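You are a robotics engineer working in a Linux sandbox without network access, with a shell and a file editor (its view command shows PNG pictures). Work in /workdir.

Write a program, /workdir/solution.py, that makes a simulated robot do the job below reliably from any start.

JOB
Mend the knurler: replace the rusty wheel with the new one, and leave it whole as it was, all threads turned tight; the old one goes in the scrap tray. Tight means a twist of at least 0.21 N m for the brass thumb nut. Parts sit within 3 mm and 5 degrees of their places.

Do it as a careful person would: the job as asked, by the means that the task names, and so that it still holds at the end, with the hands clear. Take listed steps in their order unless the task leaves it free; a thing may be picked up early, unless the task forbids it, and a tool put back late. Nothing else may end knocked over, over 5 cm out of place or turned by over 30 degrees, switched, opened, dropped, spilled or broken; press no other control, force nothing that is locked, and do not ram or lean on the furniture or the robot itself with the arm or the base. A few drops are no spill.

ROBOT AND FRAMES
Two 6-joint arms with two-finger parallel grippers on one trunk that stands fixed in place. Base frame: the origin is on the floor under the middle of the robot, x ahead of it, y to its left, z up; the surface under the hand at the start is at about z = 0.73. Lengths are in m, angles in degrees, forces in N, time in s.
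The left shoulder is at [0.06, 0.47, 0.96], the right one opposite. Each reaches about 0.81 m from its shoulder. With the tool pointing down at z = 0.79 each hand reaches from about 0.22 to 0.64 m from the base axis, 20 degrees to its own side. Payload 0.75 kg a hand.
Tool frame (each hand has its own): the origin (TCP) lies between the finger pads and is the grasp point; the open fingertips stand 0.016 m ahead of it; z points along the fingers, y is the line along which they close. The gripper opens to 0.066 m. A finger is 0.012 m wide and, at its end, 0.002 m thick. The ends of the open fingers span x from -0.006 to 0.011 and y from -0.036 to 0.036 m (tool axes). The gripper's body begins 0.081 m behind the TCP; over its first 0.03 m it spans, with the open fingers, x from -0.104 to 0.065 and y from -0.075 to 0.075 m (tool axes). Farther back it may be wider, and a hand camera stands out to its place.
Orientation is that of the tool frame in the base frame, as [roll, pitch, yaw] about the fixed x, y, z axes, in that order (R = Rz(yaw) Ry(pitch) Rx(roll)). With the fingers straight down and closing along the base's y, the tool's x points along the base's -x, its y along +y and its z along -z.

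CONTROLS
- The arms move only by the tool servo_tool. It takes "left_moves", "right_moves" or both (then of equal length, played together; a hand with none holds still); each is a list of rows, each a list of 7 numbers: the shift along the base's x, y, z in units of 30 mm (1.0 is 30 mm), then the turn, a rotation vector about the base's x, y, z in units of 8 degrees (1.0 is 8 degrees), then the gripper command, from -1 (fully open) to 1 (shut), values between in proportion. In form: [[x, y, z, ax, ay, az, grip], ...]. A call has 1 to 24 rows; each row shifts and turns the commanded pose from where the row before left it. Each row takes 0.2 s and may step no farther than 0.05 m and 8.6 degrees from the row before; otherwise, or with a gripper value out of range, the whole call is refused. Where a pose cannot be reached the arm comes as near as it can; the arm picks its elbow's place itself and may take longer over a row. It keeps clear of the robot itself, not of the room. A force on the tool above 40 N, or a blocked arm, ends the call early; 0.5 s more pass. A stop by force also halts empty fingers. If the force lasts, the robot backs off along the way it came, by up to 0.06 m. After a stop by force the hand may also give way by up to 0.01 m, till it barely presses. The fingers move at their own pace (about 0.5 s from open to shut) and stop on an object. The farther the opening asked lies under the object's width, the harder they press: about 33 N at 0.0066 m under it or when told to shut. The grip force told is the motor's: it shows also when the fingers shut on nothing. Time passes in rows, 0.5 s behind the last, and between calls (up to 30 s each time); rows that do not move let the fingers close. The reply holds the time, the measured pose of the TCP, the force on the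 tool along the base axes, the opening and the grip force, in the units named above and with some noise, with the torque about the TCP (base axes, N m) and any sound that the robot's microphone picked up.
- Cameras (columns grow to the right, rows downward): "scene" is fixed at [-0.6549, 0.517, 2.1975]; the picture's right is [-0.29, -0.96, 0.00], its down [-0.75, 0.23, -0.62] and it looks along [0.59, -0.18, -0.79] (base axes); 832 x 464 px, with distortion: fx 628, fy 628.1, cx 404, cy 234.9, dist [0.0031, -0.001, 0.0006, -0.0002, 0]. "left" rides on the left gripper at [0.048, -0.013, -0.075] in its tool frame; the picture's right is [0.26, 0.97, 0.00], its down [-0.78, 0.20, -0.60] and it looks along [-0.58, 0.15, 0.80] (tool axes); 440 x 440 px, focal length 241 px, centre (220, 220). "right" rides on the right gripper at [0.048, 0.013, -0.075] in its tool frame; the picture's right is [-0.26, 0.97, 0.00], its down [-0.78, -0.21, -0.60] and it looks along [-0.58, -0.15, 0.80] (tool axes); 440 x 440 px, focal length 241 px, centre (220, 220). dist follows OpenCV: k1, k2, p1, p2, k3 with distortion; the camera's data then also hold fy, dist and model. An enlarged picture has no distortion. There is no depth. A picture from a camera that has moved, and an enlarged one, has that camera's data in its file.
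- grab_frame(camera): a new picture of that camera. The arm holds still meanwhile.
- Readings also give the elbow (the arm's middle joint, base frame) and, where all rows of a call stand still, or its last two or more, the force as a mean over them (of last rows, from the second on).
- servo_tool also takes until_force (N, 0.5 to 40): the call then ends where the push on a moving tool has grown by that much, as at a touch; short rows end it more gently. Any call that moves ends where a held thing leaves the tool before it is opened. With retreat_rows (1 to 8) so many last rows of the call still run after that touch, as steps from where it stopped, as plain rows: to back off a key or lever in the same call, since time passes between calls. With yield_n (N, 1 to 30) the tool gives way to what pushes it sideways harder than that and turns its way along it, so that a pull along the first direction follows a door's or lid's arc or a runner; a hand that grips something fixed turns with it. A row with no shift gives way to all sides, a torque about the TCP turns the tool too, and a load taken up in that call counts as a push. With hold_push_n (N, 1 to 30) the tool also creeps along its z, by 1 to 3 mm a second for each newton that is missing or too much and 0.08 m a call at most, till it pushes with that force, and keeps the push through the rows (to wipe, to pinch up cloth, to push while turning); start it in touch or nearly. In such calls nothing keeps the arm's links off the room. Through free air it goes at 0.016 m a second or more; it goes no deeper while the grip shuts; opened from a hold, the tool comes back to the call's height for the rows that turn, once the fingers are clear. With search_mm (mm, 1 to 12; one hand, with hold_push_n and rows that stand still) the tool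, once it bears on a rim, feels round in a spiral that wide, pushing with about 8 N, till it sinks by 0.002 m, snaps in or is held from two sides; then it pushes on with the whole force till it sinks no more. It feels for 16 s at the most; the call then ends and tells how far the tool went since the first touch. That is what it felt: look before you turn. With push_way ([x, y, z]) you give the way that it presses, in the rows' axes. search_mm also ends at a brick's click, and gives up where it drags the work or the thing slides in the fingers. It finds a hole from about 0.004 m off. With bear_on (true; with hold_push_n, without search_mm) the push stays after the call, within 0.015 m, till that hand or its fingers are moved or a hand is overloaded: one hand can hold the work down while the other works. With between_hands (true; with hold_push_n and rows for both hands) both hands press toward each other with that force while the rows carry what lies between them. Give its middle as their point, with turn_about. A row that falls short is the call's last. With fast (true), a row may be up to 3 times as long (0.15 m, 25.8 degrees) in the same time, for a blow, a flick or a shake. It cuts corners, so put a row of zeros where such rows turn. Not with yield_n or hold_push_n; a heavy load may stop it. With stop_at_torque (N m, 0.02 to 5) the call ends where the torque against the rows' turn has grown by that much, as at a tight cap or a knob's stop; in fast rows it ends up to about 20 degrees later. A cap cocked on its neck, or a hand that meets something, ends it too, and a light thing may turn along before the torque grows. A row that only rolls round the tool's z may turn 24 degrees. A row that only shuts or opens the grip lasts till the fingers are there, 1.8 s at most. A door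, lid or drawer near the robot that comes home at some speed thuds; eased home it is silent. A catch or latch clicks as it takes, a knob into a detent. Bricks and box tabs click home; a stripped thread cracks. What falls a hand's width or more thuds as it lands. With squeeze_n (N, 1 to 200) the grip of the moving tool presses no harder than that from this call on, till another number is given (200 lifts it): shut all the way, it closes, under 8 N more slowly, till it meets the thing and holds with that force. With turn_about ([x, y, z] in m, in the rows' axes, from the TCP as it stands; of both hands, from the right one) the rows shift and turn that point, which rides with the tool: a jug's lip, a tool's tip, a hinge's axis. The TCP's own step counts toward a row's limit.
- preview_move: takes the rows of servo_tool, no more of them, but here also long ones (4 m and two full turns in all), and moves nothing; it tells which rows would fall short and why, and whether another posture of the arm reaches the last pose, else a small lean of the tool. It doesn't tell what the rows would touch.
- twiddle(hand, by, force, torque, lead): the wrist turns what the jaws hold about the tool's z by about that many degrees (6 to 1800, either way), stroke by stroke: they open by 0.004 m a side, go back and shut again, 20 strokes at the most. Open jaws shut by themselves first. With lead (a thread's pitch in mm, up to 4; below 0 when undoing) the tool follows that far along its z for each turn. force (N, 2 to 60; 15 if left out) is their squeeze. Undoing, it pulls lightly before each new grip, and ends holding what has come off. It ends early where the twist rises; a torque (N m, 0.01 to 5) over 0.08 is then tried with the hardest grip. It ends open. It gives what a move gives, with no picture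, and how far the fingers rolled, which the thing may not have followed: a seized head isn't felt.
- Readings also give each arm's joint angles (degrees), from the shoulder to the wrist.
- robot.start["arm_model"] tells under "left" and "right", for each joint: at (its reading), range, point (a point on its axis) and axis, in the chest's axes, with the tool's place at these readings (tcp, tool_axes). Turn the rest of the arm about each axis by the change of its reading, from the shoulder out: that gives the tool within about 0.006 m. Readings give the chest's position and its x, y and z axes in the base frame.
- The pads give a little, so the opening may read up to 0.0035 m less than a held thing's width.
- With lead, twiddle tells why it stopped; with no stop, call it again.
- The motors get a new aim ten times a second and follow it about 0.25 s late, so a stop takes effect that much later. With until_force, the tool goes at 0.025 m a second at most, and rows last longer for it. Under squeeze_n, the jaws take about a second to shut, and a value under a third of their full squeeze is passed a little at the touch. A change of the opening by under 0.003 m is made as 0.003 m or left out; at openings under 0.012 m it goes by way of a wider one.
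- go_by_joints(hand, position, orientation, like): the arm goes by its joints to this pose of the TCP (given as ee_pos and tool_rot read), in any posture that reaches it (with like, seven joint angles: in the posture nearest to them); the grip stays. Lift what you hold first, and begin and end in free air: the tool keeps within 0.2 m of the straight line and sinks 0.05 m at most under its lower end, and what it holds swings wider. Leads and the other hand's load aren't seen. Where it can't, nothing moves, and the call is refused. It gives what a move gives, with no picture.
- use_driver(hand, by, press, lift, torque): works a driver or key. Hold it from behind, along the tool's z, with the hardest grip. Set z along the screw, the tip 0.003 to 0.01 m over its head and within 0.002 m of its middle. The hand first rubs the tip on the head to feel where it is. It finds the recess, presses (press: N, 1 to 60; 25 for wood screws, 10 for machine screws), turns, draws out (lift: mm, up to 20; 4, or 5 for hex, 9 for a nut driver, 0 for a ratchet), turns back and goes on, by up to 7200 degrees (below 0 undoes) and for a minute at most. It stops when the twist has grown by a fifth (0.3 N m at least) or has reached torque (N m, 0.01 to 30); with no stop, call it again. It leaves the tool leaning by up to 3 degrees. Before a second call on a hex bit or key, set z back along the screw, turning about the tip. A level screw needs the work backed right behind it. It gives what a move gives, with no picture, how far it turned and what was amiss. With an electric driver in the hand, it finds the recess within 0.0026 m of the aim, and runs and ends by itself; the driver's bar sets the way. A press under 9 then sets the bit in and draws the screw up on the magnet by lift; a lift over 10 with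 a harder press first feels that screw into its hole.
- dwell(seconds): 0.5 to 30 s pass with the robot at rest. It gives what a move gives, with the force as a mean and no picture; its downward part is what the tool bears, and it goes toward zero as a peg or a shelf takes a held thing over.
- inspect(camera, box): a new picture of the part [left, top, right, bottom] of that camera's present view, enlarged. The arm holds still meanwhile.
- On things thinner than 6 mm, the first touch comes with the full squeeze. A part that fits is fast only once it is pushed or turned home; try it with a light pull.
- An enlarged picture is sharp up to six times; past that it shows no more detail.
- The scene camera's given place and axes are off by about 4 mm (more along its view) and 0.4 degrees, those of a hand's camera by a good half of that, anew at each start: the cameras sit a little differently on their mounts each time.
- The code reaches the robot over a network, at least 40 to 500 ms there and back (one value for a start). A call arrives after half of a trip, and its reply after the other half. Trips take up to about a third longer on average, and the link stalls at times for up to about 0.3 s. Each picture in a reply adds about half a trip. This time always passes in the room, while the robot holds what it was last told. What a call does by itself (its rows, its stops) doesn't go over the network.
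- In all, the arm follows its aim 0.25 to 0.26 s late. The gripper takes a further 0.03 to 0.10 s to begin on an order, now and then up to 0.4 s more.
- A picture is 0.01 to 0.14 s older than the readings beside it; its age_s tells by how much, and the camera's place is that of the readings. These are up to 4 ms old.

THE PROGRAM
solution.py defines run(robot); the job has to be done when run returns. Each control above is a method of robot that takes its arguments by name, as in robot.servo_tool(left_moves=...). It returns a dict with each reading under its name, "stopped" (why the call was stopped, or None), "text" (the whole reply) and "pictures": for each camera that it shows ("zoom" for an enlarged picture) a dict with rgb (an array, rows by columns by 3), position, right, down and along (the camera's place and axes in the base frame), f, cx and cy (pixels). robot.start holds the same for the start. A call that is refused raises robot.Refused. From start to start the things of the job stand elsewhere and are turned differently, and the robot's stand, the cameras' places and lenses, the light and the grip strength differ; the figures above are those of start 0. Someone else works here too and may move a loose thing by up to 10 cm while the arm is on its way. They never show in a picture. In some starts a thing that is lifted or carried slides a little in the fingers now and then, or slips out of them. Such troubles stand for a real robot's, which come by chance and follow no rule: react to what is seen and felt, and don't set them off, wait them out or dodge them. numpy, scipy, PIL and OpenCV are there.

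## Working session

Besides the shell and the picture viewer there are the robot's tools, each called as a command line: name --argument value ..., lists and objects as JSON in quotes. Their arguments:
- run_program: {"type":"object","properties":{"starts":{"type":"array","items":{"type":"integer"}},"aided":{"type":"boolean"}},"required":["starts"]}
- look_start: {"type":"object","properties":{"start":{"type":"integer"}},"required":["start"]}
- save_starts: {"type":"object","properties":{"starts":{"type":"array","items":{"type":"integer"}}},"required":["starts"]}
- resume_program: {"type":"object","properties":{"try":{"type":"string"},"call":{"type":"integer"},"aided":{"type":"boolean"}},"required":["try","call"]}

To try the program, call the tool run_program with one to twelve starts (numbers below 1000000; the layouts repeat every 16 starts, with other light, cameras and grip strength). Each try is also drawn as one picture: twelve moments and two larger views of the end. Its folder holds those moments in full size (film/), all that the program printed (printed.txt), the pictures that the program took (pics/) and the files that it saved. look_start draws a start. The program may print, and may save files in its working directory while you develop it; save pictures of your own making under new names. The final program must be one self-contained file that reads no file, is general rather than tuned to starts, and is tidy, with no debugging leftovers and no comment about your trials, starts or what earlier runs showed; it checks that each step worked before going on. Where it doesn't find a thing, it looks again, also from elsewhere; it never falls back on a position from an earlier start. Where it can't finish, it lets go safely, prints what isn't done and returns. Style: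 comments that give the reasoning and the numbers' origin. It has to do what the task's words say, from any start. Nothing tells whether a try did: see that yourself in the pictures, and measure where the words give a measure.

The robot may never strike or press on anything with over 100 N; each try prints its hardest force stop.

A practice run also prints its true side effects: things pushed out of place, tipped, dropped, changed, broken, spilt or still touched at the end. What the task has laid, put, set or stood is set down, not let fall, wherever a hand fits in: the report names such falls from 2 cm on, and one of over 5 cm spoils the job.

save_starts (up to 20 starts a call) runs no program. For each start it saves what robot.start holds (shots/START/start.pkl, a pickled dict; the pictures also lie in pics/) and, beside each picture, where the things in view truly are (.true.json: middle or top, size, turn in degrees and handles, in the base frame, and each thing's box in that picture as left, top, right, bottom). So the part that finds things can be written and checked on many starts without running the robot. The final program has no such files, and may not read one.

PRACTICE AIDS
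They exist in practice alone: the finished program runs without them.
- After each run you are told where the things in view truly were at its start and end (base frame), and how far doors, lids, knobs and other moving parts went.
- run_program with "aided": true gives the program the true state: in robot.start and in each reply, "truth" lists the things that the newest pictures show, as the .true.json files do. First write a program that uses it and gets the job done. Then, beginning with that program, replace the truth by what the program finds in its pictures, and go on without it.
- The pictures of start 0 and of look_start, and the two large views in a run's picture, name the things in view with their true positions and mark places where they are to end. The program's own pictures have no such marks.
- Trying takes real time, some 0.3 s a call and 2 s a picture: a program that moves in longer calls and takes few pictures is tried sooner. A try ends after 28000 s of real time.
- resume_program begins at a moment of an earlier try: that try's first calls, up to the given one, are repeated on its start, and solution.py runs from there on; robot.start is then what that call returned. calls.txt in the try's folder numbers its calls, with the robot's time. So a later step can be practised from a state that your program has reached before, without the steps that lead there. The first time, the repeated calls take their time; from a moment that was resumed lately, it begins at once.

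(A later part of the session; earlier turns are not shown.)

```bash
cd /workdir && cat src/p7_job.py
```

```text
# ---------------------------------------------------------------- the job

class Job:
    def __init__(self, robot):
        link = Link(robot)
        self.hands = [Hand(link, side) for side in ("left", "right")]
        self.hand = self.hands[0]
        self.bench = Bench()
        self.planner = Planner(self.bench, self.hands)

    # -- getting about

    def travel(self, hand, goal, **options):
        """Up, across at a height that clears everything on the table, and down."""
        miss = hand.off(goal)
        if norm(miss[:2]) > 15 * MM or norm(miss[3:]) > 20 * DEG:
            if hand.pose[2, 3] < TRAVEL - 8 * MM:
                hand.go(at_travel(hand.pose))
            if goal[2, 3] < TRAVEL - 8 * MM:
                hand.go(at_travel(goal), **options)
        hand.go(goal, **options)

    def use(self, hand):
        """Only one hand at a time fits over the work."""
        if hand is not self.hand and norm(self.hand.off(self.hand.home)[:3]) > 30 * MM:
            self.travel(self.hand, self.hand.home, pace=45 * MM)
        self.hand = hand

    # -- looking

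    def overview(self, point, yaw, hand=None, away=0.31):
        """A whole picture from high over this point, or None if the hand cannot get there."""
        hand = hand or self.planner.nearest_hand(point)
        pose = self.planner.vantage(hand, point, yaw, away)
        if pose is None:
            return None
        self.use(hand)
        self.travel(hand, pose, pace=45 * MM)
        if not hand.calibrated:
            hand.calibrate()
        return hand.look()

    def ahead(self):
        """The yaw that looks across the knurler, away from the robot."""
        return wrapped(yaw_of(self.bench.frame) + np.pi / 2, np.pi)

    def survey(self):
        """Find the knurler, the new wheel, the tray and the bare table."""
        bench = self.bench
        for x, y in ((0.42, 0.1), (0.42, -0.12), (0.34, 0.28), (0.34, -0.28), (0.32, 0.0), (0.54, 0.1), (0.54, -0.1)):
            view = self.overview(np.array([x, y, TABLE]), 0)
            if view and bench.discover(view):
                break
        else:
            raise Trouble("the knurler was not found")
        views = [view]
        ends = [carry(bench.frame, [x, 0, 0]) for x in (-0.11, 0.11)]
        for end in sorted(ends, key=lambda end: self.planner.nearest_hand(end) is not self.hand):
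            view = self.overview(end, self.ahead())
            if view and bench.fix(view, rough=True):
                views.append(view)
                for thing in (bench.new, bench.tray):
                    if thing.place is None:
                        bench.find(view, thing)
        bench.anchor(views)
        for thing in (bench.new, bench.tray):
            if thing.place is None:
                self.search(thing)
            note('found', thing.name, thing.pose[:3, 3] / MM, yaw_of(thing.pose) / DEG)
        for view in views:
            bench.chart(view)

    def search(self, thing, bases=(0.0,)):
        """Seek a thing from several sides, first where it was last."""
        bench = self.bench
        middle = bench.frame[:3, 3] if thing.place is None else np.r_[thing.pose[:2, 3], TABLE]
        carrier = self.hand if any(other.hand for other in bench.things) else None
        for along, across in ((0, 0), (0.07, 0), (-0.1, 0), (0, 0.14), (0, -0.14), (-0.1, 0.2), (-0.1, -0.2)):
            view = self.overview(carry(level(middle, self.ahead()), [along, across, 0]), self.ahead(), carrier)
            if view:
                bench.fix(view, rough=True)
                if view.hand.fixed and (thing.place is not None and bench.check(view.hand, thing, thing.pose)
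                                        or bench.find(view, thing, bases)):
                    bench.chart(view)
                    return
        raise Trouble(f"{thing.name} was not found")

    def introduce(self, hand):
        """Measure a hand's error from well above the knurler."""
        for away, aside in ((0.22, 0), (0.3, 30 * DEG), (0.3, -30 * DEG)):
            view = self.overview(self.bench.frame[:3, 3], self.ahead() + aside, hand, away)
            if view and self.bench.fix(view, rough=True):
                return
        raise Trouble(f"the {hand.side} hand's camera did not make out the knurler")

    def take_bearings(self, hand, goal, **options):
        """The hand's error changes with its posture, so measure it near the goal: from the spot
        round about where the fingers and their load hide least of the knurler."""
        bench = self.bench

        def worth(pose):
            load = [(thing.shape, pose @ thing.place) for thing in bench.things if thing.hand]
            edges = visible_edges(hand.would_see(pose), bench.knurler(), bench.frame, load)
            seen = sum(np.sqrt(edge.weight * len(points)) for edge, points, _, _ in edges)
            return seen - norm(gap(pose, goal)[:2]) / (8 * MM) - 100 * (hand.to_spare(pose) < 4 * MM)

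        shifts = [pose_of([x * MM, y * MM, 0]) for x in (-35, 0, 35) for y in (-35, 0, 35)]
        pose = max((at_travel(goal @ shift) for shift in shifts), key=worth)
        self.use(hand)
        for _ in range(2):
            self.travel(hand, pose, **options)
            view = hand.look(bench.corners())
            if bench.fix(view) or bench.fix(view, rough=True):
                return
            self.introduce(hand)
        raise Trouble("the knurler could not be made out from near")

    # -- taking and laying

    def holds(self, hand, thing):
        """The pads give, so the opening may read 3.5 mm less than the thing is wide."""
        return -3.5 * MM < hand.width - thing.shape.width < 2.5 * MM

    def on_pegs(self, thing):
        return thing.seat is not None and norm(gap(thing.pose, self.bench.seat_of(thing))[:2]) < 4 * MM

    def pick(self, thing, leg):
        hand, shape, take = leg.hand, thing.shape, leg.take
        opening = shape.width + OPENING
        if self.on_pegs(thing):
            self.take_bearings(hand, take @ inverse(leg.grasp), width=opening)
        else:
            self.use(hand)
            self.travel(hand, raised(take @ inverse(leg.grasp), shape.height + 20 * MM), width=opening)
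            expected = thing.pose
            if not self.bench.check(hand, thing, expected):
                raise Setback(f"{thing.name} is no longer where it was")
            moved = gap(thing.pose, expected)
            take = level(thing.pose[:3, 3], yaw_of(take) + moved[5] * (not shape.body.round))
        goal = take @ inverse(leg.grasp)
        self.travel(hand, raised(goal, 7 * MM))
        hand.settle(goal, leg.grasp[:3, 3], 1.2 * MM, min(0.65 * shape.low, 2.5 * MM), (5 if shape.body.round else 1) * DEG)
        actual = inverse(hand.pose) @ take
        hand.set_width(0)
        note('grip', thing.name, hand.side, hand.width, mmdeg(gap(actual, leg.grasp)), hand.reading('grasp_force'))
        if not self.holds(hand, thing):
            raise Setback(f"the fingers missed {thing.name}")
        thing.held(hand, nudged(leg.grasp, gap(actual, leg.grasp) * [1, 0, 1, 0, 1, 0]))
        hand.go(at_travel(hand.pose), pace=10 * MM)
        note('lifted', hand.width, mmdeg(hand.off(at_travel(goal))), hand.reading('wrist_force'))
        if not self.holds(hand, thing):
            raise Setback(f"{thing.name} did not come along")

    def press(self, thing, force, depth=0.0, **options):
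        thing.hand.press(force, depth, **options)
        if not self.holds(thing.hand, thing):
            raise Setback(f"{thing.name} has left the fingers")

    def let_go(self, thing, pose):
        hand = self.hand
        thing.rests(pose)
        hand.set_width(thing.shape.width + OPENING)
        hand.go(at_travel(hand.pose), pace=15 * MM)

    def set_down(self, thing, place):
        """Away from the knurler a hand may be 8 mm off in height, so the thing is lowered by touch."""
        hand = thing.hand
        self.bench.check_held(thing)
        self.travel(hand, raised(place @ inverse(thing.place), 14 * MM))
        self.press(thing, 4, 24 * MM)
        miss = gap(thing.pose, place)
        note('down', thing.name, mmdeg(miss))
        if miss[2] > 12 * MM:
            raise Setback(f"something is under {thing.name}")
        self.let_go(thing, nudged(place, miss * [1, 1, 0, 0, 0, 1]))

    def park(self, thing, place):
        hand, bench = thing.hand, self.bench
        self.travel(hand, at_travel(place @ inverse(thing.place)))
        bench.chart(hand.look())
        if self.planner.room_at(thing, place[None, :3, 3], yaw_of(place))[0] < 6 * MM:
            raise Setback("the spot is no longer free")
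        self.set_down(thing, place)

    def scrap(self, thing, place):
        hand, tray = thing.hand, self.bench.tray
        self.travel(hand, at_travel(place @ inverse(thing.place)))
        expected = tray.pose
        if not self.bench.check(hand, tray, expected):
            self.search(tray)
        if norm(gap(tray.pose, expected)[:2]) > 15 * MM:
            raise Setback("the tray has been moved")
        self.set_down(thing, nudged(place, gap(tray.pose, expected) * [1, 1, 0, 0, 0, 1]))

    def line_up(self, thing, place):
        """Bring the part over its pegs and lower it 4 mm past their tops."""
        hand, shape = thing.hand, thing.shape
        entry = raised(place, shape.entry - thing.seat[2])
        self.take_bearings(hand, entry @ inverse(thing.place))
        self.bench.check_held(thing)
        goal, point = entry @ inverse(thing.place), thing.place[:3, 3]
        self.travel(hand, raised(goal, 12 * MM))
        # If enough of the knurler shows from here, this is the better measure.
        keep = hand.error
        self.bench.fix(hand.look(self.bench.corners()))
        note('close', mmdeg(gap(thing.pose, nudged(hand.read, keep) @ thing.place)))
        ok = hand.settle(raised(goal, 3 * MM), point, 0.6 * MM, 1.5 * MM, (5 if shape.body.round else 0.4) * DEG, 8)
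        note('lined', ok, mmdeg(gap(thing.pose, entry)))
        hand.creep(raised(goal, -4 * MM), point)
        note('peck', mmdeg(gap(thing.pose, entry)), hand.reading('wrist_force'))

    def mount(self, thing, place):
        """Slip a wheel or the bridge over its pegs. Where it lands on them or sticks half way, the
        hand feels round for the holes."""
        self.line_up(thing, place)
        self.press(thing, 12, gap(thing.pose, place)[2])
        for _ in range(3):
            note('sink', mmdeg(gap(thing.pose, place)))
            if gap(thing.pose, place)[2] > 3 * MM:
                self.press(thing, 12, search_mm=5)
        if gap(thing.pose, place)[2] > 3 * MM:
            raise Setback(f"{thing.name} did not go down its pegs")
        self.let_go(thing, place)
        self.confirm(thing)

    def confirm(self, thing):
        """See that the part sits in its place, well within the 3 mm and 5 degrees that are allowed."""
        bench, hand = self.bench, self.hand
        seat = bench.seat_of(thing)
        for yaw, away in ((yaw_of(hand.pose) + np.pi, 0.08), (self.ahead(), 0.14)):
            view = self.overview(seat[:3, 3] + UP * thing.shape.height, yaw, hand, away)
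            if (view and bench.fix(view) and bench.check(hand, thing, seat, spread(1, 3, 2, 2))
                    and norm(gap(thing.pose, seat)[:3]) < 2.5 * MM and tilt_of(thing.pose) < 4 * DEG):
                return thing.rests(seat, seated=True)
        raise Setback(f"{thing.name} does not sit in its place")

    def bring(self, thing, places, lay):
        """Take the thing to one of the places and lay it there. Where no one hand reaches both ends,
        it changes hands on the table."""
        planner = self.planner
        for _ in range(5):
            leg, finish = planner.leg(thing, places), lay
            if leg is None:
                leg, finish = planner.leg(thing, planner.spots(thing, self.hands)), None
            if leg is None:
                break
            note('leg', thing.name, leg.hand.side, leg.cost, 'lean', tilt_of(leg.grasp @ pointing((0, 0, 0), 0)) / DEG, finish is not None, 'take', None if leg.take is None else yaw_of(leg.take) / DEG, 'put', carry(inverse(self.bench.frame), leg.put[:3, 3]) / MM, yaw_of(leg.put) / DEG)
            if not leg.hand.fixed:
                self.introduce(leg.hand)
                continue
            if thing.hand is None:
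                self.pick(thing, leg)
            (finish or self.park)(thing, leg.put)
            if finish:
                return
        raise Trouble(f"there is no way to move {thing.name}")

    def spots_for(self, thing):
        return self.planner.spots(thing, [thing.hand or self.planner.nearest_hand(thing.pose[:3, 3])])

    def set_aside(self, thing):
        self.bring(thing, self.spots_for(thing), self.park)

    def throw_out(self, thing):
        self.bring(thing, [raised(self.bench.tray.pose, Tray.floor)], self.scrap)

    def put_in(self, thing):
        self.bring(thing, [self.bench.seat_of(thing)], self.mount)

    # -- the thumb nuts

    def go_to_stud(self, nut, height):
        """Go round the nut, which is this high over its seat. Gives the hand, its pose for the seated
        nut in the middle of a stroke, and half a stroke."""
        hand = self.planner.nearest_hand(nut.pose[:3, 3])
        if not hand.fixed:
            self.introduce(hand)
        hand, middle, lean = self.planner.at_stud(nut)
        self.take_bearings(hand, middle, width=nut.shape.width + OPENING)
        self.travel(hand, raised(middle, height + 3 * MM))
        nut.rests(raised(self.bench.seat_of(nut), height))
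        return hand, middle, half_stroke(lean)

    def grip_nut(self, nut, hand, middle, start):
        """Open, roll the wrist to start, and shut round the nut again."""
        hand.roll(start - hand.rolled, width=nut.shape.width + OPENING)
        before = mmdeg(hand.off(turned(middle, -start)))
        hand.settle(turned(middle, -start), (0, 0, 0), 1.5 * MM, 2.3 * MM, np.pi)
        note('regrip', before, mmdeg(hand.off(turned(middle, -start))))
        hand.set_width(0)
        if not self.holds(hand, nut):
            raise Setback("the fingers missed a thumb nut")

    def unscrew(self, nut):
        """Turn half a turn past the thread's end, and on for as long as a light pull finds it fast."""
        hand, middle, half = self.go_to_stud(nut, 0)
        turns = 0.0
        for enough in THREAD / PITCH + np.array([0.5, 2, 4, 7]):
            while turns < enough:
                self.grip_nut(nut, hand, raised(middle, min(turns * PITCH, THREAD)), -half)
                hand.roll(2 * half)
                note('stroke', hand.width, hand.rolled / DEG)
                turns += half / np.pi
            self.grip_nut(nut, hand, raised(middle, THREAD), 0)
            nut.rests(raised(self.bench.seat_of(nut), THREAD))
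            grasp = inverse(hand.pose) @ level(nut.pose[:3, 3], yaw_of(hand.pose) + np.pi)
            if hand.gives() and self.holds(hand, nut):
                nut.held(hand, pose_of([0, -grasp[1, 3], 0]) @ grasp)
                return
        raise Trouble("a thumb nut does not come off")

    def start_nut(self, nut, place):
        """Press the nut lightly on its stud and turn it, and see that a light pull finds it fast.
        If it does not, it has missed the stud, which is then felt for."""
        hand = nut.hand
        for search in (False, True):
            self.line_up(nut, place)
            if search:
                self.press(nut, 8, search_mm=5)
            hand.roll(max(-half_stroke(tilt_of(hand.pose @ pointing((0, 0, 0), 0))), -STROKE - hand.rolled))
            note('started', mmdeg(gap(nut.pose, place)), hand.reading('wrist_force'))
            if not hand.gives():
                return self.let_go(nut, raised(self.bench.seat_of(nut), THREAD))
        raise Setback("a thumb nut did not catch its thread")

    def tighten(self, nut):
        """Run the nut down till the twist rises, then pull it tight."""
        hand, middle, half = self.go_to_stud(nut, THREAD)
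        turns = 0.0
        while turns < THREAD / PITCH + 3:
            turns += half / np.pi
            self.grip_nut(nut, hand, raised(middle, max(THREAD - turns * PITCH, 0)), half)
            # A stop takes 0.25 s, so the last turn and a half go slowly.
            turning = (22 if turns < THREAD / PITCH - 1.5 else 8) * DEG
            if hand.roll(-2 * half, turning=turning, stop_at_torque=0.12) and self.wring(nut, hand, middle):
                return self.let_go(nut, self.bench.seat_of(nut))
            note('stroke', hand.width, hand.rolled / DEG)
        raise Setback("a thumb nut does not get tight")

    def wring(self, nut, hand, middle):
        """Tells whether a slow turn meets a twist well over what is asked. The stop counts from the
        call's start, so a new grip first unloads the wrist. The twist grows by 0.018 N m a degree;
        fingers of usual strength slip at 0.4 N m, and for weaker ones there is a second, lower aim."""
        note('met', hand.rolled / DEG)
        for torque in (TIGHT + 0.09, TIGHT + 0.02):
            self.grip_nut(nut, hand, middle, 18 * DEG)
            was = hand.rolled
            if hand.roll(-34 * DEG, turning=1.5 * DEG, stop_at_torque=torque):
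                note('wrung', torque, (hand.rolled - was) / DEG)
                return True
        return False

    # -- the whole job

    def persist(self, step, thing):
        """Do a step; after a setback, sort things out and begin it anew."""
        for attempt in range(6):
            try:
                if attempt:
                    self.recover(thing)
                return step(thing)
            except Setback as setback:
                print(f"Trying again: {setback}")
                note('SETBACK', setback)
        raise Trouble(f"too much went wrong with {thing.name}")

    def recover(self, thing):
        """Come up, and if the thing is not in the hand, find where it is."""
        hand = self.hand
        if thing.hand is None or not self.holds(hand, thing):
            thing.rests(thing.pose)
            hand.set_width(thing.shape.width + OPENING)
        if hand.pose[2, 3] < TRAVEL:
            hand.go(at_travel(hand.pose))
        if thing.hand is None:
            self.search(thing, (0.0, 14 * MM, thing.seat[2]))

    def take_off(self, nut):
        self.persist(self.unscrew, nut)
        self.persist(self.set_aside, nut)

    def screw_on(self, nut):
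        """A nut that is found on its stud after a setback may sit askew, so it comes off first."""
        if nut.hand is None and self.on_pegs(nut):
            self.unscrew(nut)
        self.bring(nut, [self.bench.seat_of(nut)], self.start_nut)
        self.tighten(nut)
        self.confirm(nut)

    def prepare(self):
        bench = self.bench
        for hand in self.hands:
            hand.go_by_joints(hand.home)
        self.survey()
        self.planner.berth = next(iter(self.spots_for(bench.bridge)), None)
        bench.nuts.sort(key=lambda nut: self.planner.nearest_hand(nut.pose[:3, 3]) is not self.hand)

    def mend(self):
        """Work through the steps; self.to_do keeps those that are left."""
        bench = self.bench
        self.to_do = [
            ("find the parts", self.prepare),
            ("take off the first thumb nut", lambda: self.take_off(bench.nuts[0])),
            ("take off the second thumb nut", lambda: self.take_off(bench.nuts[1])),
            ("lift off the bridge", lambda: self.persist(self.set_aside, bench.bridge)),
            ("lay the rusty wheel in the tray", lambda: self.persist(self.throw_out, bench.old)),
            ("put in the new wheel", lambda: self.persist(self.put_in, bench.new)),
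            ("put back the bridge", lambda: self.persist(self.put_in, bench.bridge)),
            ("screw on the first thumb nut", lambda: self.persist(self.screw_on, bench.nuts[0])),
            ("screw on the second thumb nut", lambda: self.persist(self.screw_on, bench.nuts[1])),
        ]
        while self.to_do:
            self.to_do[0][1]()
            del self.to_do[0]

    def withdraw(self):
        """Lay down whatever is held, and take the hand away."""
        hand = self.hand
        for thing in self.bench.things:
            if thing.hand is not None and self.holds(hand, thing):
                try:
                    self.set_aside(thing)
                except (Setback, Trouble):
                    with suppress(Setback):
                        hand.rise(TABLE - thing.pose[2, 3] - 3 * MM, pace=6 * MM, until_force=12)
        hand.set_width(hand.width + OPENING)
        self.travel(hand, hand.home)


def run(robot):
    job = Job(robot)
    try:
        job.mend()
    except (Setback, Trouble, robot.Refused) as trouble:
        note('GAVE UP', trouble)
        print(f"Stopped, because {trouble}. Not done: {', '.join(name for name, _ in job.to_do)}.")
    with suppress(Setback, robot.Refused):
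        job.withdraw()
```

```bash
cd /workdir && cat src/p1_geo.py src/p5_bench.py src/p6_plan.py
```

```text
import copy
from collections import namedtuple
from contextlib import suppress

import cv2
import numpy as np
from scipy.spatial.transform import Rotation

MM = 0.001
DEG = np.pi / 180
UP = np.array([0.0, 0.0, 1.0])


class Setback(Exception):
    """A step went wrong, and can be begun anew."""


class Trouble(Exception):
    """The job cannot be finished."""


# ---------------------------------------------------------------- poses (4 x 4 matrices)

inverse = np.linalg.inv
norm = np.linalg.norm


def pose_of(position=(0, 0, 0), axes=np.eye(3)):
    pose = np.eye(4)
    pose[:3, :3], pose[:3, 3] = axes, position
    return pose


def turn(vector):
    return Rotation.from_rotvec(vector).as_matrix()


def level(position, yaw=0.0):
    return pose_of(position, turn(UP * yaw))


def raised(pose, height):
    return pose_of(UP * height) @ pose


def turned(pose, angle):
    """The pose turned about its own z."""
    return pose @ level((0, 0, 0), angle)


def carry(pose, points):
    return np.asarray(points, float) @ pose[:3, :3].T + pose[:3, 3]


def nudged(pose, change, pivot=None):
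    """The pose shifted by change[:3] and turned by change[3:] about the pivot (or its origin)."""
    pivot = pose[:3, 3] if pivot is None else pivot
    axes = turn(change[3:])
    return pose_of(pivot + change[:3] - axes @ pivot, axes) @ pose


def gap(goal, pose):
    """The change that nudges pose into goal."""
    twist = Rotation.from_matrix(goal[:3, :3] @ pose[:3, :3].T).as_rotvec()
    return np.r_[goal[:3, 3] - pose[:3, 3], twist]


def yaw_of(pose):
    return bearing(pose[:3, 0])


def bearing(way):
    return np.arctan2(way[1], way[0])


def tilt_of(pose):
    return np.arccos(np.clip(pose[2, 2], -1, 1))


def wrapped(angle, period=2 * np.pi):
    return (angle + period / 2) % period - period / 2


def unit(vectors):
    return vectors / (norm(vectors, axis=-1, keepdims=True) + 1e-12)


def square_up(axes):
    left, _, right = np.linalg.svd(axes)
    return left @ right


def pointing(position, yaw, lean=0.0):
    """A tool pose with the fingers down. The camera looks towards yaw, and the fingertips lean
    that way too. The lean is about the closing line, so the pads stay upright."""
    return pose_of(position, turn(UP * yaw) @ turn([0, np.pi - lean, 0]))


def spread(across, height, tilt, yaw):
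    """Standard deviations of a pose, from mm and degrees."""
    return np.array([across * MM, across * MM, height * MM, tilt * DEG, tilt * DEG, yaw * DEG])



# ---------------------------------------------------------------- solids

# A box (half its size) or an upright cylinder (radius, radius, half its height).
Solid = namedtuple("Solid", "round middle half")


def box(half_x, half_y, bottom, top, x=0.0, y=0.0):
    return Solid(False, np.array([x, y, (bottom + top) / 2]), np.array([half_x, half_y, (top - bottom) / 2]))


def cylinder(radius, bottom, top, x=0.0, y=0.0):
    return box(radius, radius, bottom, top, x, y)._replace(round=True)


def distance(solid, points):
    """From the solid's surface to each point; below zero inside."""
    off = abs(points - solid.middle)
    if solid.round:
        off = np.stack([norm(off[..., :2], axis=-1), 0 * off[..., 1], off[..., 2]], -1)
    off = off - solid.half
    return norm(np.maximum(off, 0), axis=-1) + np.minimum(off.max(-1), 0)


def rim_of(solid):
    """Points round the solid's bottom and top."""
    angle = np.arange(16) * np.pi / 8
    ring = np.column_stack([np.cos(angle), np.sin(angle)])
    if not solid.round:
        ring /= abs(ring).max(1, keepdims=True)
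    return solid.middle + solid.half * [[*point, z] for z in (-1, 1) for point in ring]


def hides(solid, points, eye):
    """Which of the points lie behind the solid, seen from eye (all in the solid's frame)."""
    start, way = points - solid.middle, eye - points + 1e-9
    first, second = (-solid.half - start) / way, (solid.half - start) / way
    enter = np.maximum(np.minimum(first, second).max(1), 0)
    leave = np.minimum(np.maximum(first, second).min(1), 1)
    if not solid.round:
        return enter < leave
    nearest = -(start[:, :2] * way[:, :2]).sum(1) / (way[:, :2] ** 2).sum(1)
    passing = start[:, :2] + np.clip(nearest, enter, leave)[:, None] * way[:, :2]
    return (enter < leave) & (norm(passing, axis=1) < solid.half[0])


# ---------------------------------------------------------------- what is where

# The part of the table that the hands can reach, in cells.
CELL = 2 * MM
GRID = np.stack(np.meshgrid(np.arange(0.1, 0.8, CELL), np.arange(-0.6, 0.6, CELL), TABLE, indexing="ij"), -1)[:, :, 0]


def cells_of(points):
    index = np.clip(np.round((points - GRID[0, 0])[..., :2] / CELL), 0, np.array(GRID.shape[:2]) - 1).astype(int)
    return index[..., 0], index[..., 1]


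def depth_in(region):
    """How deep each cell lies inside the region."""
    return cv2.distanceTransform(region.astype(np.uint8), cv2.DIST_L2, 5) * CELL


def likely_places(view, shape, base):
    """Level poses, base over the table, where a patch of the shape's colour and outline shows."""
    pixels = view.pixels(GRID + UP * (base + shape.height))
    suits = (shape.looks(against_wood(view, pixels)) * view.shows(pixels)).astype(np.float32)
    span = np.arange(-45, 46) * CELL
    patch = np.stack(np.meshgrid(span, span, shape.height / 2, indexing="ij"), -1)[:, :, 0]
    yaws, scores = [0.0] if shape.body.round else np.arange(-90, 90, 6) * DEG, []
    for yaw in yaws:
        outside = distance(shape.body, patch @ turn(UP * yaw))
        face, border = outside < -2 * MM, abs(outside - 6 * MM) < 3 * MM
        scores.append(cv2.filter2D(suits, -1, face / face.sum() - border / border.sum()))
    scores, best = np.max(scores, 0), np.argmax(scores, 0)
    for _ in range(3):
        cell = np.unravel_index(scores.argmax(), scores.shape)
        if scores[cell] < 0.3:
            return
        yield level(GRID[cell] + UP * base, yaws[best[cell]])
        scores[norm(GRID - GRID[cell], axis=-1) < 2 * shape.body.half[0]] = 0


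class Bench:
    """The knurler, the things round it and the bare table between them."""

    def __init__(self):
        self.nuts = [Thing("a thumb nut", Nut(), (x, 0, NUT_SEAT)) for x in STUDS]
        self.bridge = Thing("the bridge", Bridge(), UP * BRIDGE_SEAT)
        self.old = Thing("the rusty wheel", RustyWheel(), UP * WHEEL_SEAT)
        self.new = Thing("the new wheel", Wheel(), UP * WHEEL_SEAT)
        self.tray = Thing("the scrap tray", Tray())
        self.things = [*self.nuts, self.bridge, self.old, self.new, self.tray]
        self.frame = None
        # Per cell: 1 bare wood, -1 something else, 0 not seen.
        self.ground = np.zeros(GRID.shape[:2], np.int8)
        self.bare = self.clutter = np.zeros(GRID.shape[:2])

    def seat_of(self, thing):
        return self.frame @ pose_of(thing.seat)

    def knurler(self, but=None):
        return Knurler((thing.shape, thing.seat) for thing in self.things if thing.seated and thing is not but)

    def loose(self, but=None):
        return [(thing.shape, thing.pose) for thing in self.things
                if thing.place is not None and not thing.seated and thing is not but]

    def all_but(self, thing=None):
        return [(self.knurler(thing), self.frame), *self.loose(thing)]

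    def corners(self):
        return carry(self.frame, rim_of(box(0.1, 0.045, 0, 0.08)))

    # -- the knurler as the yardstick

    def discover(self, view):
        """Find the knurler by its bridge. The leaflet shows it too, but those edges do not fit."""
        for place in likely_places(view, self.bridge.shape, BRIDGE_SEAT):
            self.frame = raised(place, -BRIDGE_SEAT)
            for thing in (*self.nuts, self.bridge, self.old):
                thing.rests(self.seat_of(thing), seated=True)
            if self.fix(view, rough=True):
                self.anchor([view])
                return True
        return False

    def fix(self, view, rough=False):
        """The knurler is fixed and level, so where it seems to be tells the hand's error. Puts the
        view and its hand right, and tells whether that worked. A rough fix allows for the 2 to 6
        degrees by which a hand is off before its first one."""
        shape, blockers = self.knurler(), self.loose()
        tool = (view.pose @ inverse(view.hand.camera))[:3, 3]
        if rough:
            starts = [slide(view, shape, turned(self.frame, yaw * DEG), 45 * MM, blockers) for yaw in (-6, 0, 6)]
            doubt, reach = spread(20, 8, 4, 6), 7 * MM
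        else:
            starts = [self.frame, slide(view, shape, self.frame, 15 * MM, blockers)]
            doubt, reach = spread(4, 1.5, 0.5, 0.5), 4 * MM
        found = max((fit([view], shape, self.frame, doubt, start, tool, blockers, reach) for start in starts),
                    key=lambda found: found.count)
        good = found.share > 0.33 and found.count > 50 and found.sigma[:3].max() < 3 * MM
        if good:
            view.pose = self.frame @ inverse(found.pose) @ view.pose
            view.hand.learn(view)
        note('fix', view.hand.side, rough, good, found.share, found.count, 'err', mmdeg(view.hand.error), 'sig', mmdeg(found.sigma))
        return good

    def anchor(self, views):
        """Shift and turn the knurler's frame so that the hands' errors in these views are least."""
        true = [view.pose @ inverse(view.hand.camera) for view in views]
        read = [view.read for view in views]
        here, there = (np.array([complex(*pose[:2, 3]) for pose in poses]) for poses in (true, read))
        yaws = np.array([gap(*pair)[5] for pair in zip(read, true)])
        # Readings are off by about 3 mm and 3 degrees: that weighs the places against the yaws.
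        yaw = np.angle((there - there.mean()) @ np.conj(here - here.mean()) / (3 * MM) ** 2
                       + np.exp(1j * yaws).sum() / (3 * DEG) ** 2)
        shift = there.mean() - here.mean() * np.exp(1j * yaw)
        change = level([shift.real, shift.imag, 0], yaw)
        self.frame = change @ self.frame
        for thing in self.things:
            if thing.place is not None:
                thing.place = change @ thing.place
        for view in views:
            view.pose = change @ view.pose
            view.hand.learn(view)
        note('anchor', self.frame[:2, 3] / MM, yaw_of(self.frame) / DEG, [mmdeg(view.hand.error) for view in views])

    # -- the things

    def close_up(self, hand, shape, pose, margin):
        return hand.look(carry(pose, rim_of(shape.body._replace(half=shape.body.half + [margin, margin, 0]))))

    def check(self, hand, thing, guess, doubt=spread(8, 4, 0.7, 6)):
        """Look closely whether the thing lies about at the guess, and if so note just where."""
        shape, blockers = thing.shape, self.all_but(thing)
        view = self.close_up(hand, shape, guess, 15 * MM)
        found = fit([view], shape, guess, doubt, slide(view, shape, guess, 15 * MM, blockers), None, blockers, 3 * MM)
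        note('check', thing.name, found.share, found.count, mmdeg(gap(found.pose, guess)), 'sig', mmdeg(found.sigma))
        good = found.share > (0.33 if thing is self.tray else 0.4) and found.count > 30
        if good:
            thing.rests(found.pose)
        return good

    def find(self, view, thing, bases=(0.0,)):
        """Seek the thing in the view that a hand has just taken, lying at one of these heights."""
        shape = thing.shape
        twins = [carry(other.pose, rim_of(shape.body)) for other in self.things
                 if other is not thing and other.place is not None and type(other.shape) is type(shape)]
        for base in bases:
            for place in likely_places(view.without(twins), shape, base):
                # Of a long thing's two like ends, keep the one that was nearer.
                about = thing.place is not None and abs(gap(place, thing.pose)[5]) > np.pi / 2
                if self.check(view.hand, thing, turned(place, np.pi * about)):
                    return True
        return False

    def check_held(self, thing):
        """Measure how the thing lies in the fingers. They centre it and square it to themselves, but
        it can slide along the pads and swivel between them."""
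        hand, shape = thing.hand, thing.shape
        view = self.close_up(hand, shape, thing.pose, 6 * MM).placed(hand.camera)
        doubt = np.r_[np.array([3, 0.4, 2]) * MM, np.array([0.5, 3, 0.5]) * DEG]
        found = fit([view], shape, thing.place, doubt, slide(view, shape, thing.place, 6 * MM),
                    np.array([0, 0, 10 * MM]), reach=2 * MM)
        note('held', thing.name, found.share, found.count, mmdeg(gap(found.pose, thing.place)), 'sig', mmdeg(found.sigma), 'at', found.pose[:3, 3] / MM)
        if found.share > 0.3:
            thing.held(hand, found.pose)

    # -- the room between them

    def chart(self, view):
        """Note which cells the view shows as bare wood."""
        solids = [(solid, self.frame) for solid in self.knurler().solids]
        solids += [(shape.body, pose) for shape, pose in self.loose()]
        view = view.without(carry(pose, rim_of(solid._replace(half=solid.half + 3 * MM))) for solid, pose in solids)
        pixels = view.pixels(GRID)
        seen = against_wood(view, pixels)
        # Shade may darken the wood a good deal; cardboard has its colour but is lighter.
        wood = (abs(seen.red) < 0.1) & (abs(seen.blue) < 0.11) & (seen.light > -1) & (seen.light < 0.45)
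        wood = cv2.medianBlur(wood.astype(np.uint8), 5)
        shown = view.shows(pixels) & (norm(GRID - view.pose[:3, 3], axis=-1) < 0.6)
        self.ground[shown] = np.where(wood, 1, -1)[shown]
        self.bare = depth_in(self.ground == 1)
        # An unseen cell is taken to be like the nearest seen one.
        cluttered = depth_in(self.ground != -1) < depth_in(self.ground != 1)
        self.clutter = depth_in(cluttered) - depth_in(~cluttered)

    def gaps(self, points, but=None):
        """For each known solid, how near each set of points comes to it."""
        gaps = [distance(solid, carry(inverse(pose), points)) for shape, pose in self.all_but(but)
                for solid in shape.solids]
        return np.min(gaps + [distance(DECK, points)], -1)

    def gap_to_clutter(self, points):
        """Whatever else stands there is taken to rise from its foot as the leaflet does, at 54 degrees."""
        return ((points[..., 2] - TABLE) * np.cos(54 * DEG) - self.clutter[cells_of(points)] * np.sin(54 * DEG)).min(-1)


# ---------------------------------------------------------------- which hand, and how

# The tool's height between places: what it holds then passes 20 mm over the thumb nuts.
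TRAVEL = TABLE + 0.12
# The tool leans outward where it could not reach upright.
LEANS = np.array([0, 3, 6, 9, 12, 16, 20, 24]) * DEG
# The fingers open 7 mm a side round a part.
OPENING = 14 * MM
# The wrist rolls 170 degrees either way.
STROKE = 160 * DEG

# The thing's pose in the tool, and its poses (turned as is handiest) where it is taken and put.
Leg = namedtuple("Leg", "cost hand grasp take put")


def grasp_of(shape, lean):
    """The shape's pose in the tool's frame. The pads' last 12 mm hold it."""
    height = shape.low + 6 * MM * np.cos(lean) + 4 * MM * np.sin(lean)
    return inverse(pointing(UP * height, 0, lean) @ pose_of([-shape.pad, 0, 6 * MM - FINGERTIP]))


def half_stroke(lean):
    """A leaning wrist rolls askew to the nut, which the pads take up only over a short stroke."""
    return STROKE if lean < 4.5 * DEG else 60 * DEG


def at_travel(pose):
    return raised(pose, TRAVEL - pose[2, 3])


def least_spare(hand, pose):
    return min(hand.to_spare(pose), hand.to_spare(at_travel(pose)))


class Planner:
    def __init__(self, bench, hands):
        self.bench, self.hands = bench, hands
        # The spot that is kept free for the bridge, which needs the most room.
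        self.berth = None

    def stances(self, thing, place, grasp, hands):
        """The thing's poses at this place that are all the same to it, and what each costs each hand."""
        yaws = np.arange(0, 360, 15) * DEG if thing.shape.body.round else [yaw_of(place)]
        poses = [level(place[:3, 3], yaw) for yaw in yaws]
        tools = [pose @ inverse(grasp) for pose in poses]
        outline = Gripper(thing.shape.width + OPENING).outline()
        points = np.array([carry(tool, outline) for tool in tools])
        gaps = self.bench.gaps(points, thing)
        # 12 mm of room is ample. Known solids rule a stance out; guessed clutter only counts against it.
        tight = np.clip(12 * MM - np.vstack([gaps, self.bench.gap_to_clutter(points)]), 0, 30 * MM)
        cramped = ((tight / (4 * MM)) ** 2).sum(0) + np.where(gaps.min(0) < -1 * MM, np.inf, 0)
        costs = []
        for hand in hands:
            spare = np.array([least_spare(hand, tool) for tool in tools])
            roll = np.array([abs(wrapped(yaw_of(tool) + np.pi - hand.outward(tool[:3, 3]))) for tool in tools])
            # Once the thing is held there is no better choice left, so less reach in hand will do.
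            able = (spare > (8 if thing.hand is None else 3) * MM) & (roll < 160 * DEG)
            costs.append(np.where(able, cramped + np.exp(-spare / (40 * MM)) + 0.3 * roll, np.inf))
        return poses, costs

    def leg(self, thing, places):
        """The best way for one hand to take the thing to one of the places, or None."""
        shape, best = thing.shape, Leg(np.inf, None, None, None, None)
        if thing.hand is not None:
            hands, grasps = [thing.hand], [(0.0, thing.place)]
        else:
            ends = [0.0] if shape.body.round else [0.0, np.pi]
            hands, grasps = self.hands, [(lean, turned(grasp_of(shape, lean), end)) for lean in LEANS for end in ends]
        for lean, grasp in grasps:
            takes, taking = self.stances(thing, thing.pose, grasp, hands) if thing.hand is None else ([None], [[0.0]])
            for place in places:
                puts, putting = self.stances(thing, place, grasp, hands)
                for hand, take, put in zip(hands, taking, putting):
                    cost = lean / (4 * DEG) + min(take) + min(put)
                    if cost < best.cost:
                        best = Leg(cost, hand, grasp, takes[np.argmin(take)], puts[np.argmin(put)])
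            if best.cost < lean / (4 * DEG):
                break
        return best if best.hand is not None else None

    def room_at(self, thing, middles, yaw):
        """How much bare table there is round the thing if it lies at each of these points."""
        feet = np.vstack([rim_of(thing.shape.body)[:16], np.zeros(3)]) @ turn(UP * yaw).T + middles[:, None]
        room = np.minimum(self.bench.bare[cells_of(feet)].min(1), self.bench.gaps(feet, thing).min(0))
        if self.berth is not None and thing is not self.bench.bridge:
            room = np.minimum(room, distance(Bridge.body, carry(inverse(self.berth), feet)).min(1))
        return room

    def spots(self, thing, hands):
        """A few places on the bare table: roomy, near the thing, and within reach of all these hands."""
        bench = self.bench
        middles = GRID[::5, ::5][bench.bare[::5, ::5] > 20 * MM]
        worth = -0.1 * norm((middles - thing.pose[:3, 3])[:, :2], axis=1)
        # Within 110 mm of the deck the gripper's body would be in the way.
        worth -= np.maximum(110 * MM - distance(DECK, middles), 0)
        for hand in hands:
            worth -= np.maximum(20 * MM - hand.to_spare(pointing(UP * (TRAVEL - TABLE), 0), middles), 0)
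        yaws = [0.0] if thing.shape.body.round else yaw_of(bench.frame) + np.arange(-90, 91, 30) * DEG
        rooms = np.array([self.room_at(thing, middles, yaw) for yaw in yaws]).reshape(len(yaws), -1)
        worth = np.where(rooms > 12 * MM, worth + np.minimum(rooms, 35 * MM), -np.inf)
        places = []
        while len(places) < 6 and np.isfinite(worth).any():
            way, spot = np.unravel_index(worth.argmax(), worth.shape)
            places.append(level(middles[spot], yaws[way]))
            worth[:, norm(middles - middles[spot], axis=1) < 25 * MM] = -np.inf
        return places

    def nearest_hand(self, point):
        return max(self.hands, key=lambda hand: hand.to_spare(pointing(point, 0)))

    def at_stud(self, nut):
        """The hand, and its pose in the middle of a stroke, for turning this nut on its seat."""
        seat = self.bench.seat_of(nut)[:3, 3]
        hand = self.nearest_hand(seat)
        for lean in LEANS:
            pose = level(seat, hand.outward(seat)) @ inverse(grasp_of(nut.shape, lean))
            if least_spare(hand, pose) > 8 * MM:
                return hand, pose, lean
        raise Trouble("a thumb nut is out of reach")

    def vantage(self, hand, point, yaw, away):
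        """A pose from which the point shows clear of the fingers, 15 degrees ahead of the camera."""
        back = pose_of([np.tan(15 * DEG) * (away + 75 * MM) - 48 * MM, 0, -away])
        poses = [pointing(point, yaw, lean * DEG) @ back for lean in range(0, 16, 5)]
        poses += [pointing(point, hand.outward(point), lean * DEG) @ back for lean in range(10, 46, 5)]
        return next((pose for pose in poses if hand.to_spare(pose) > 20 * MM), None)
```

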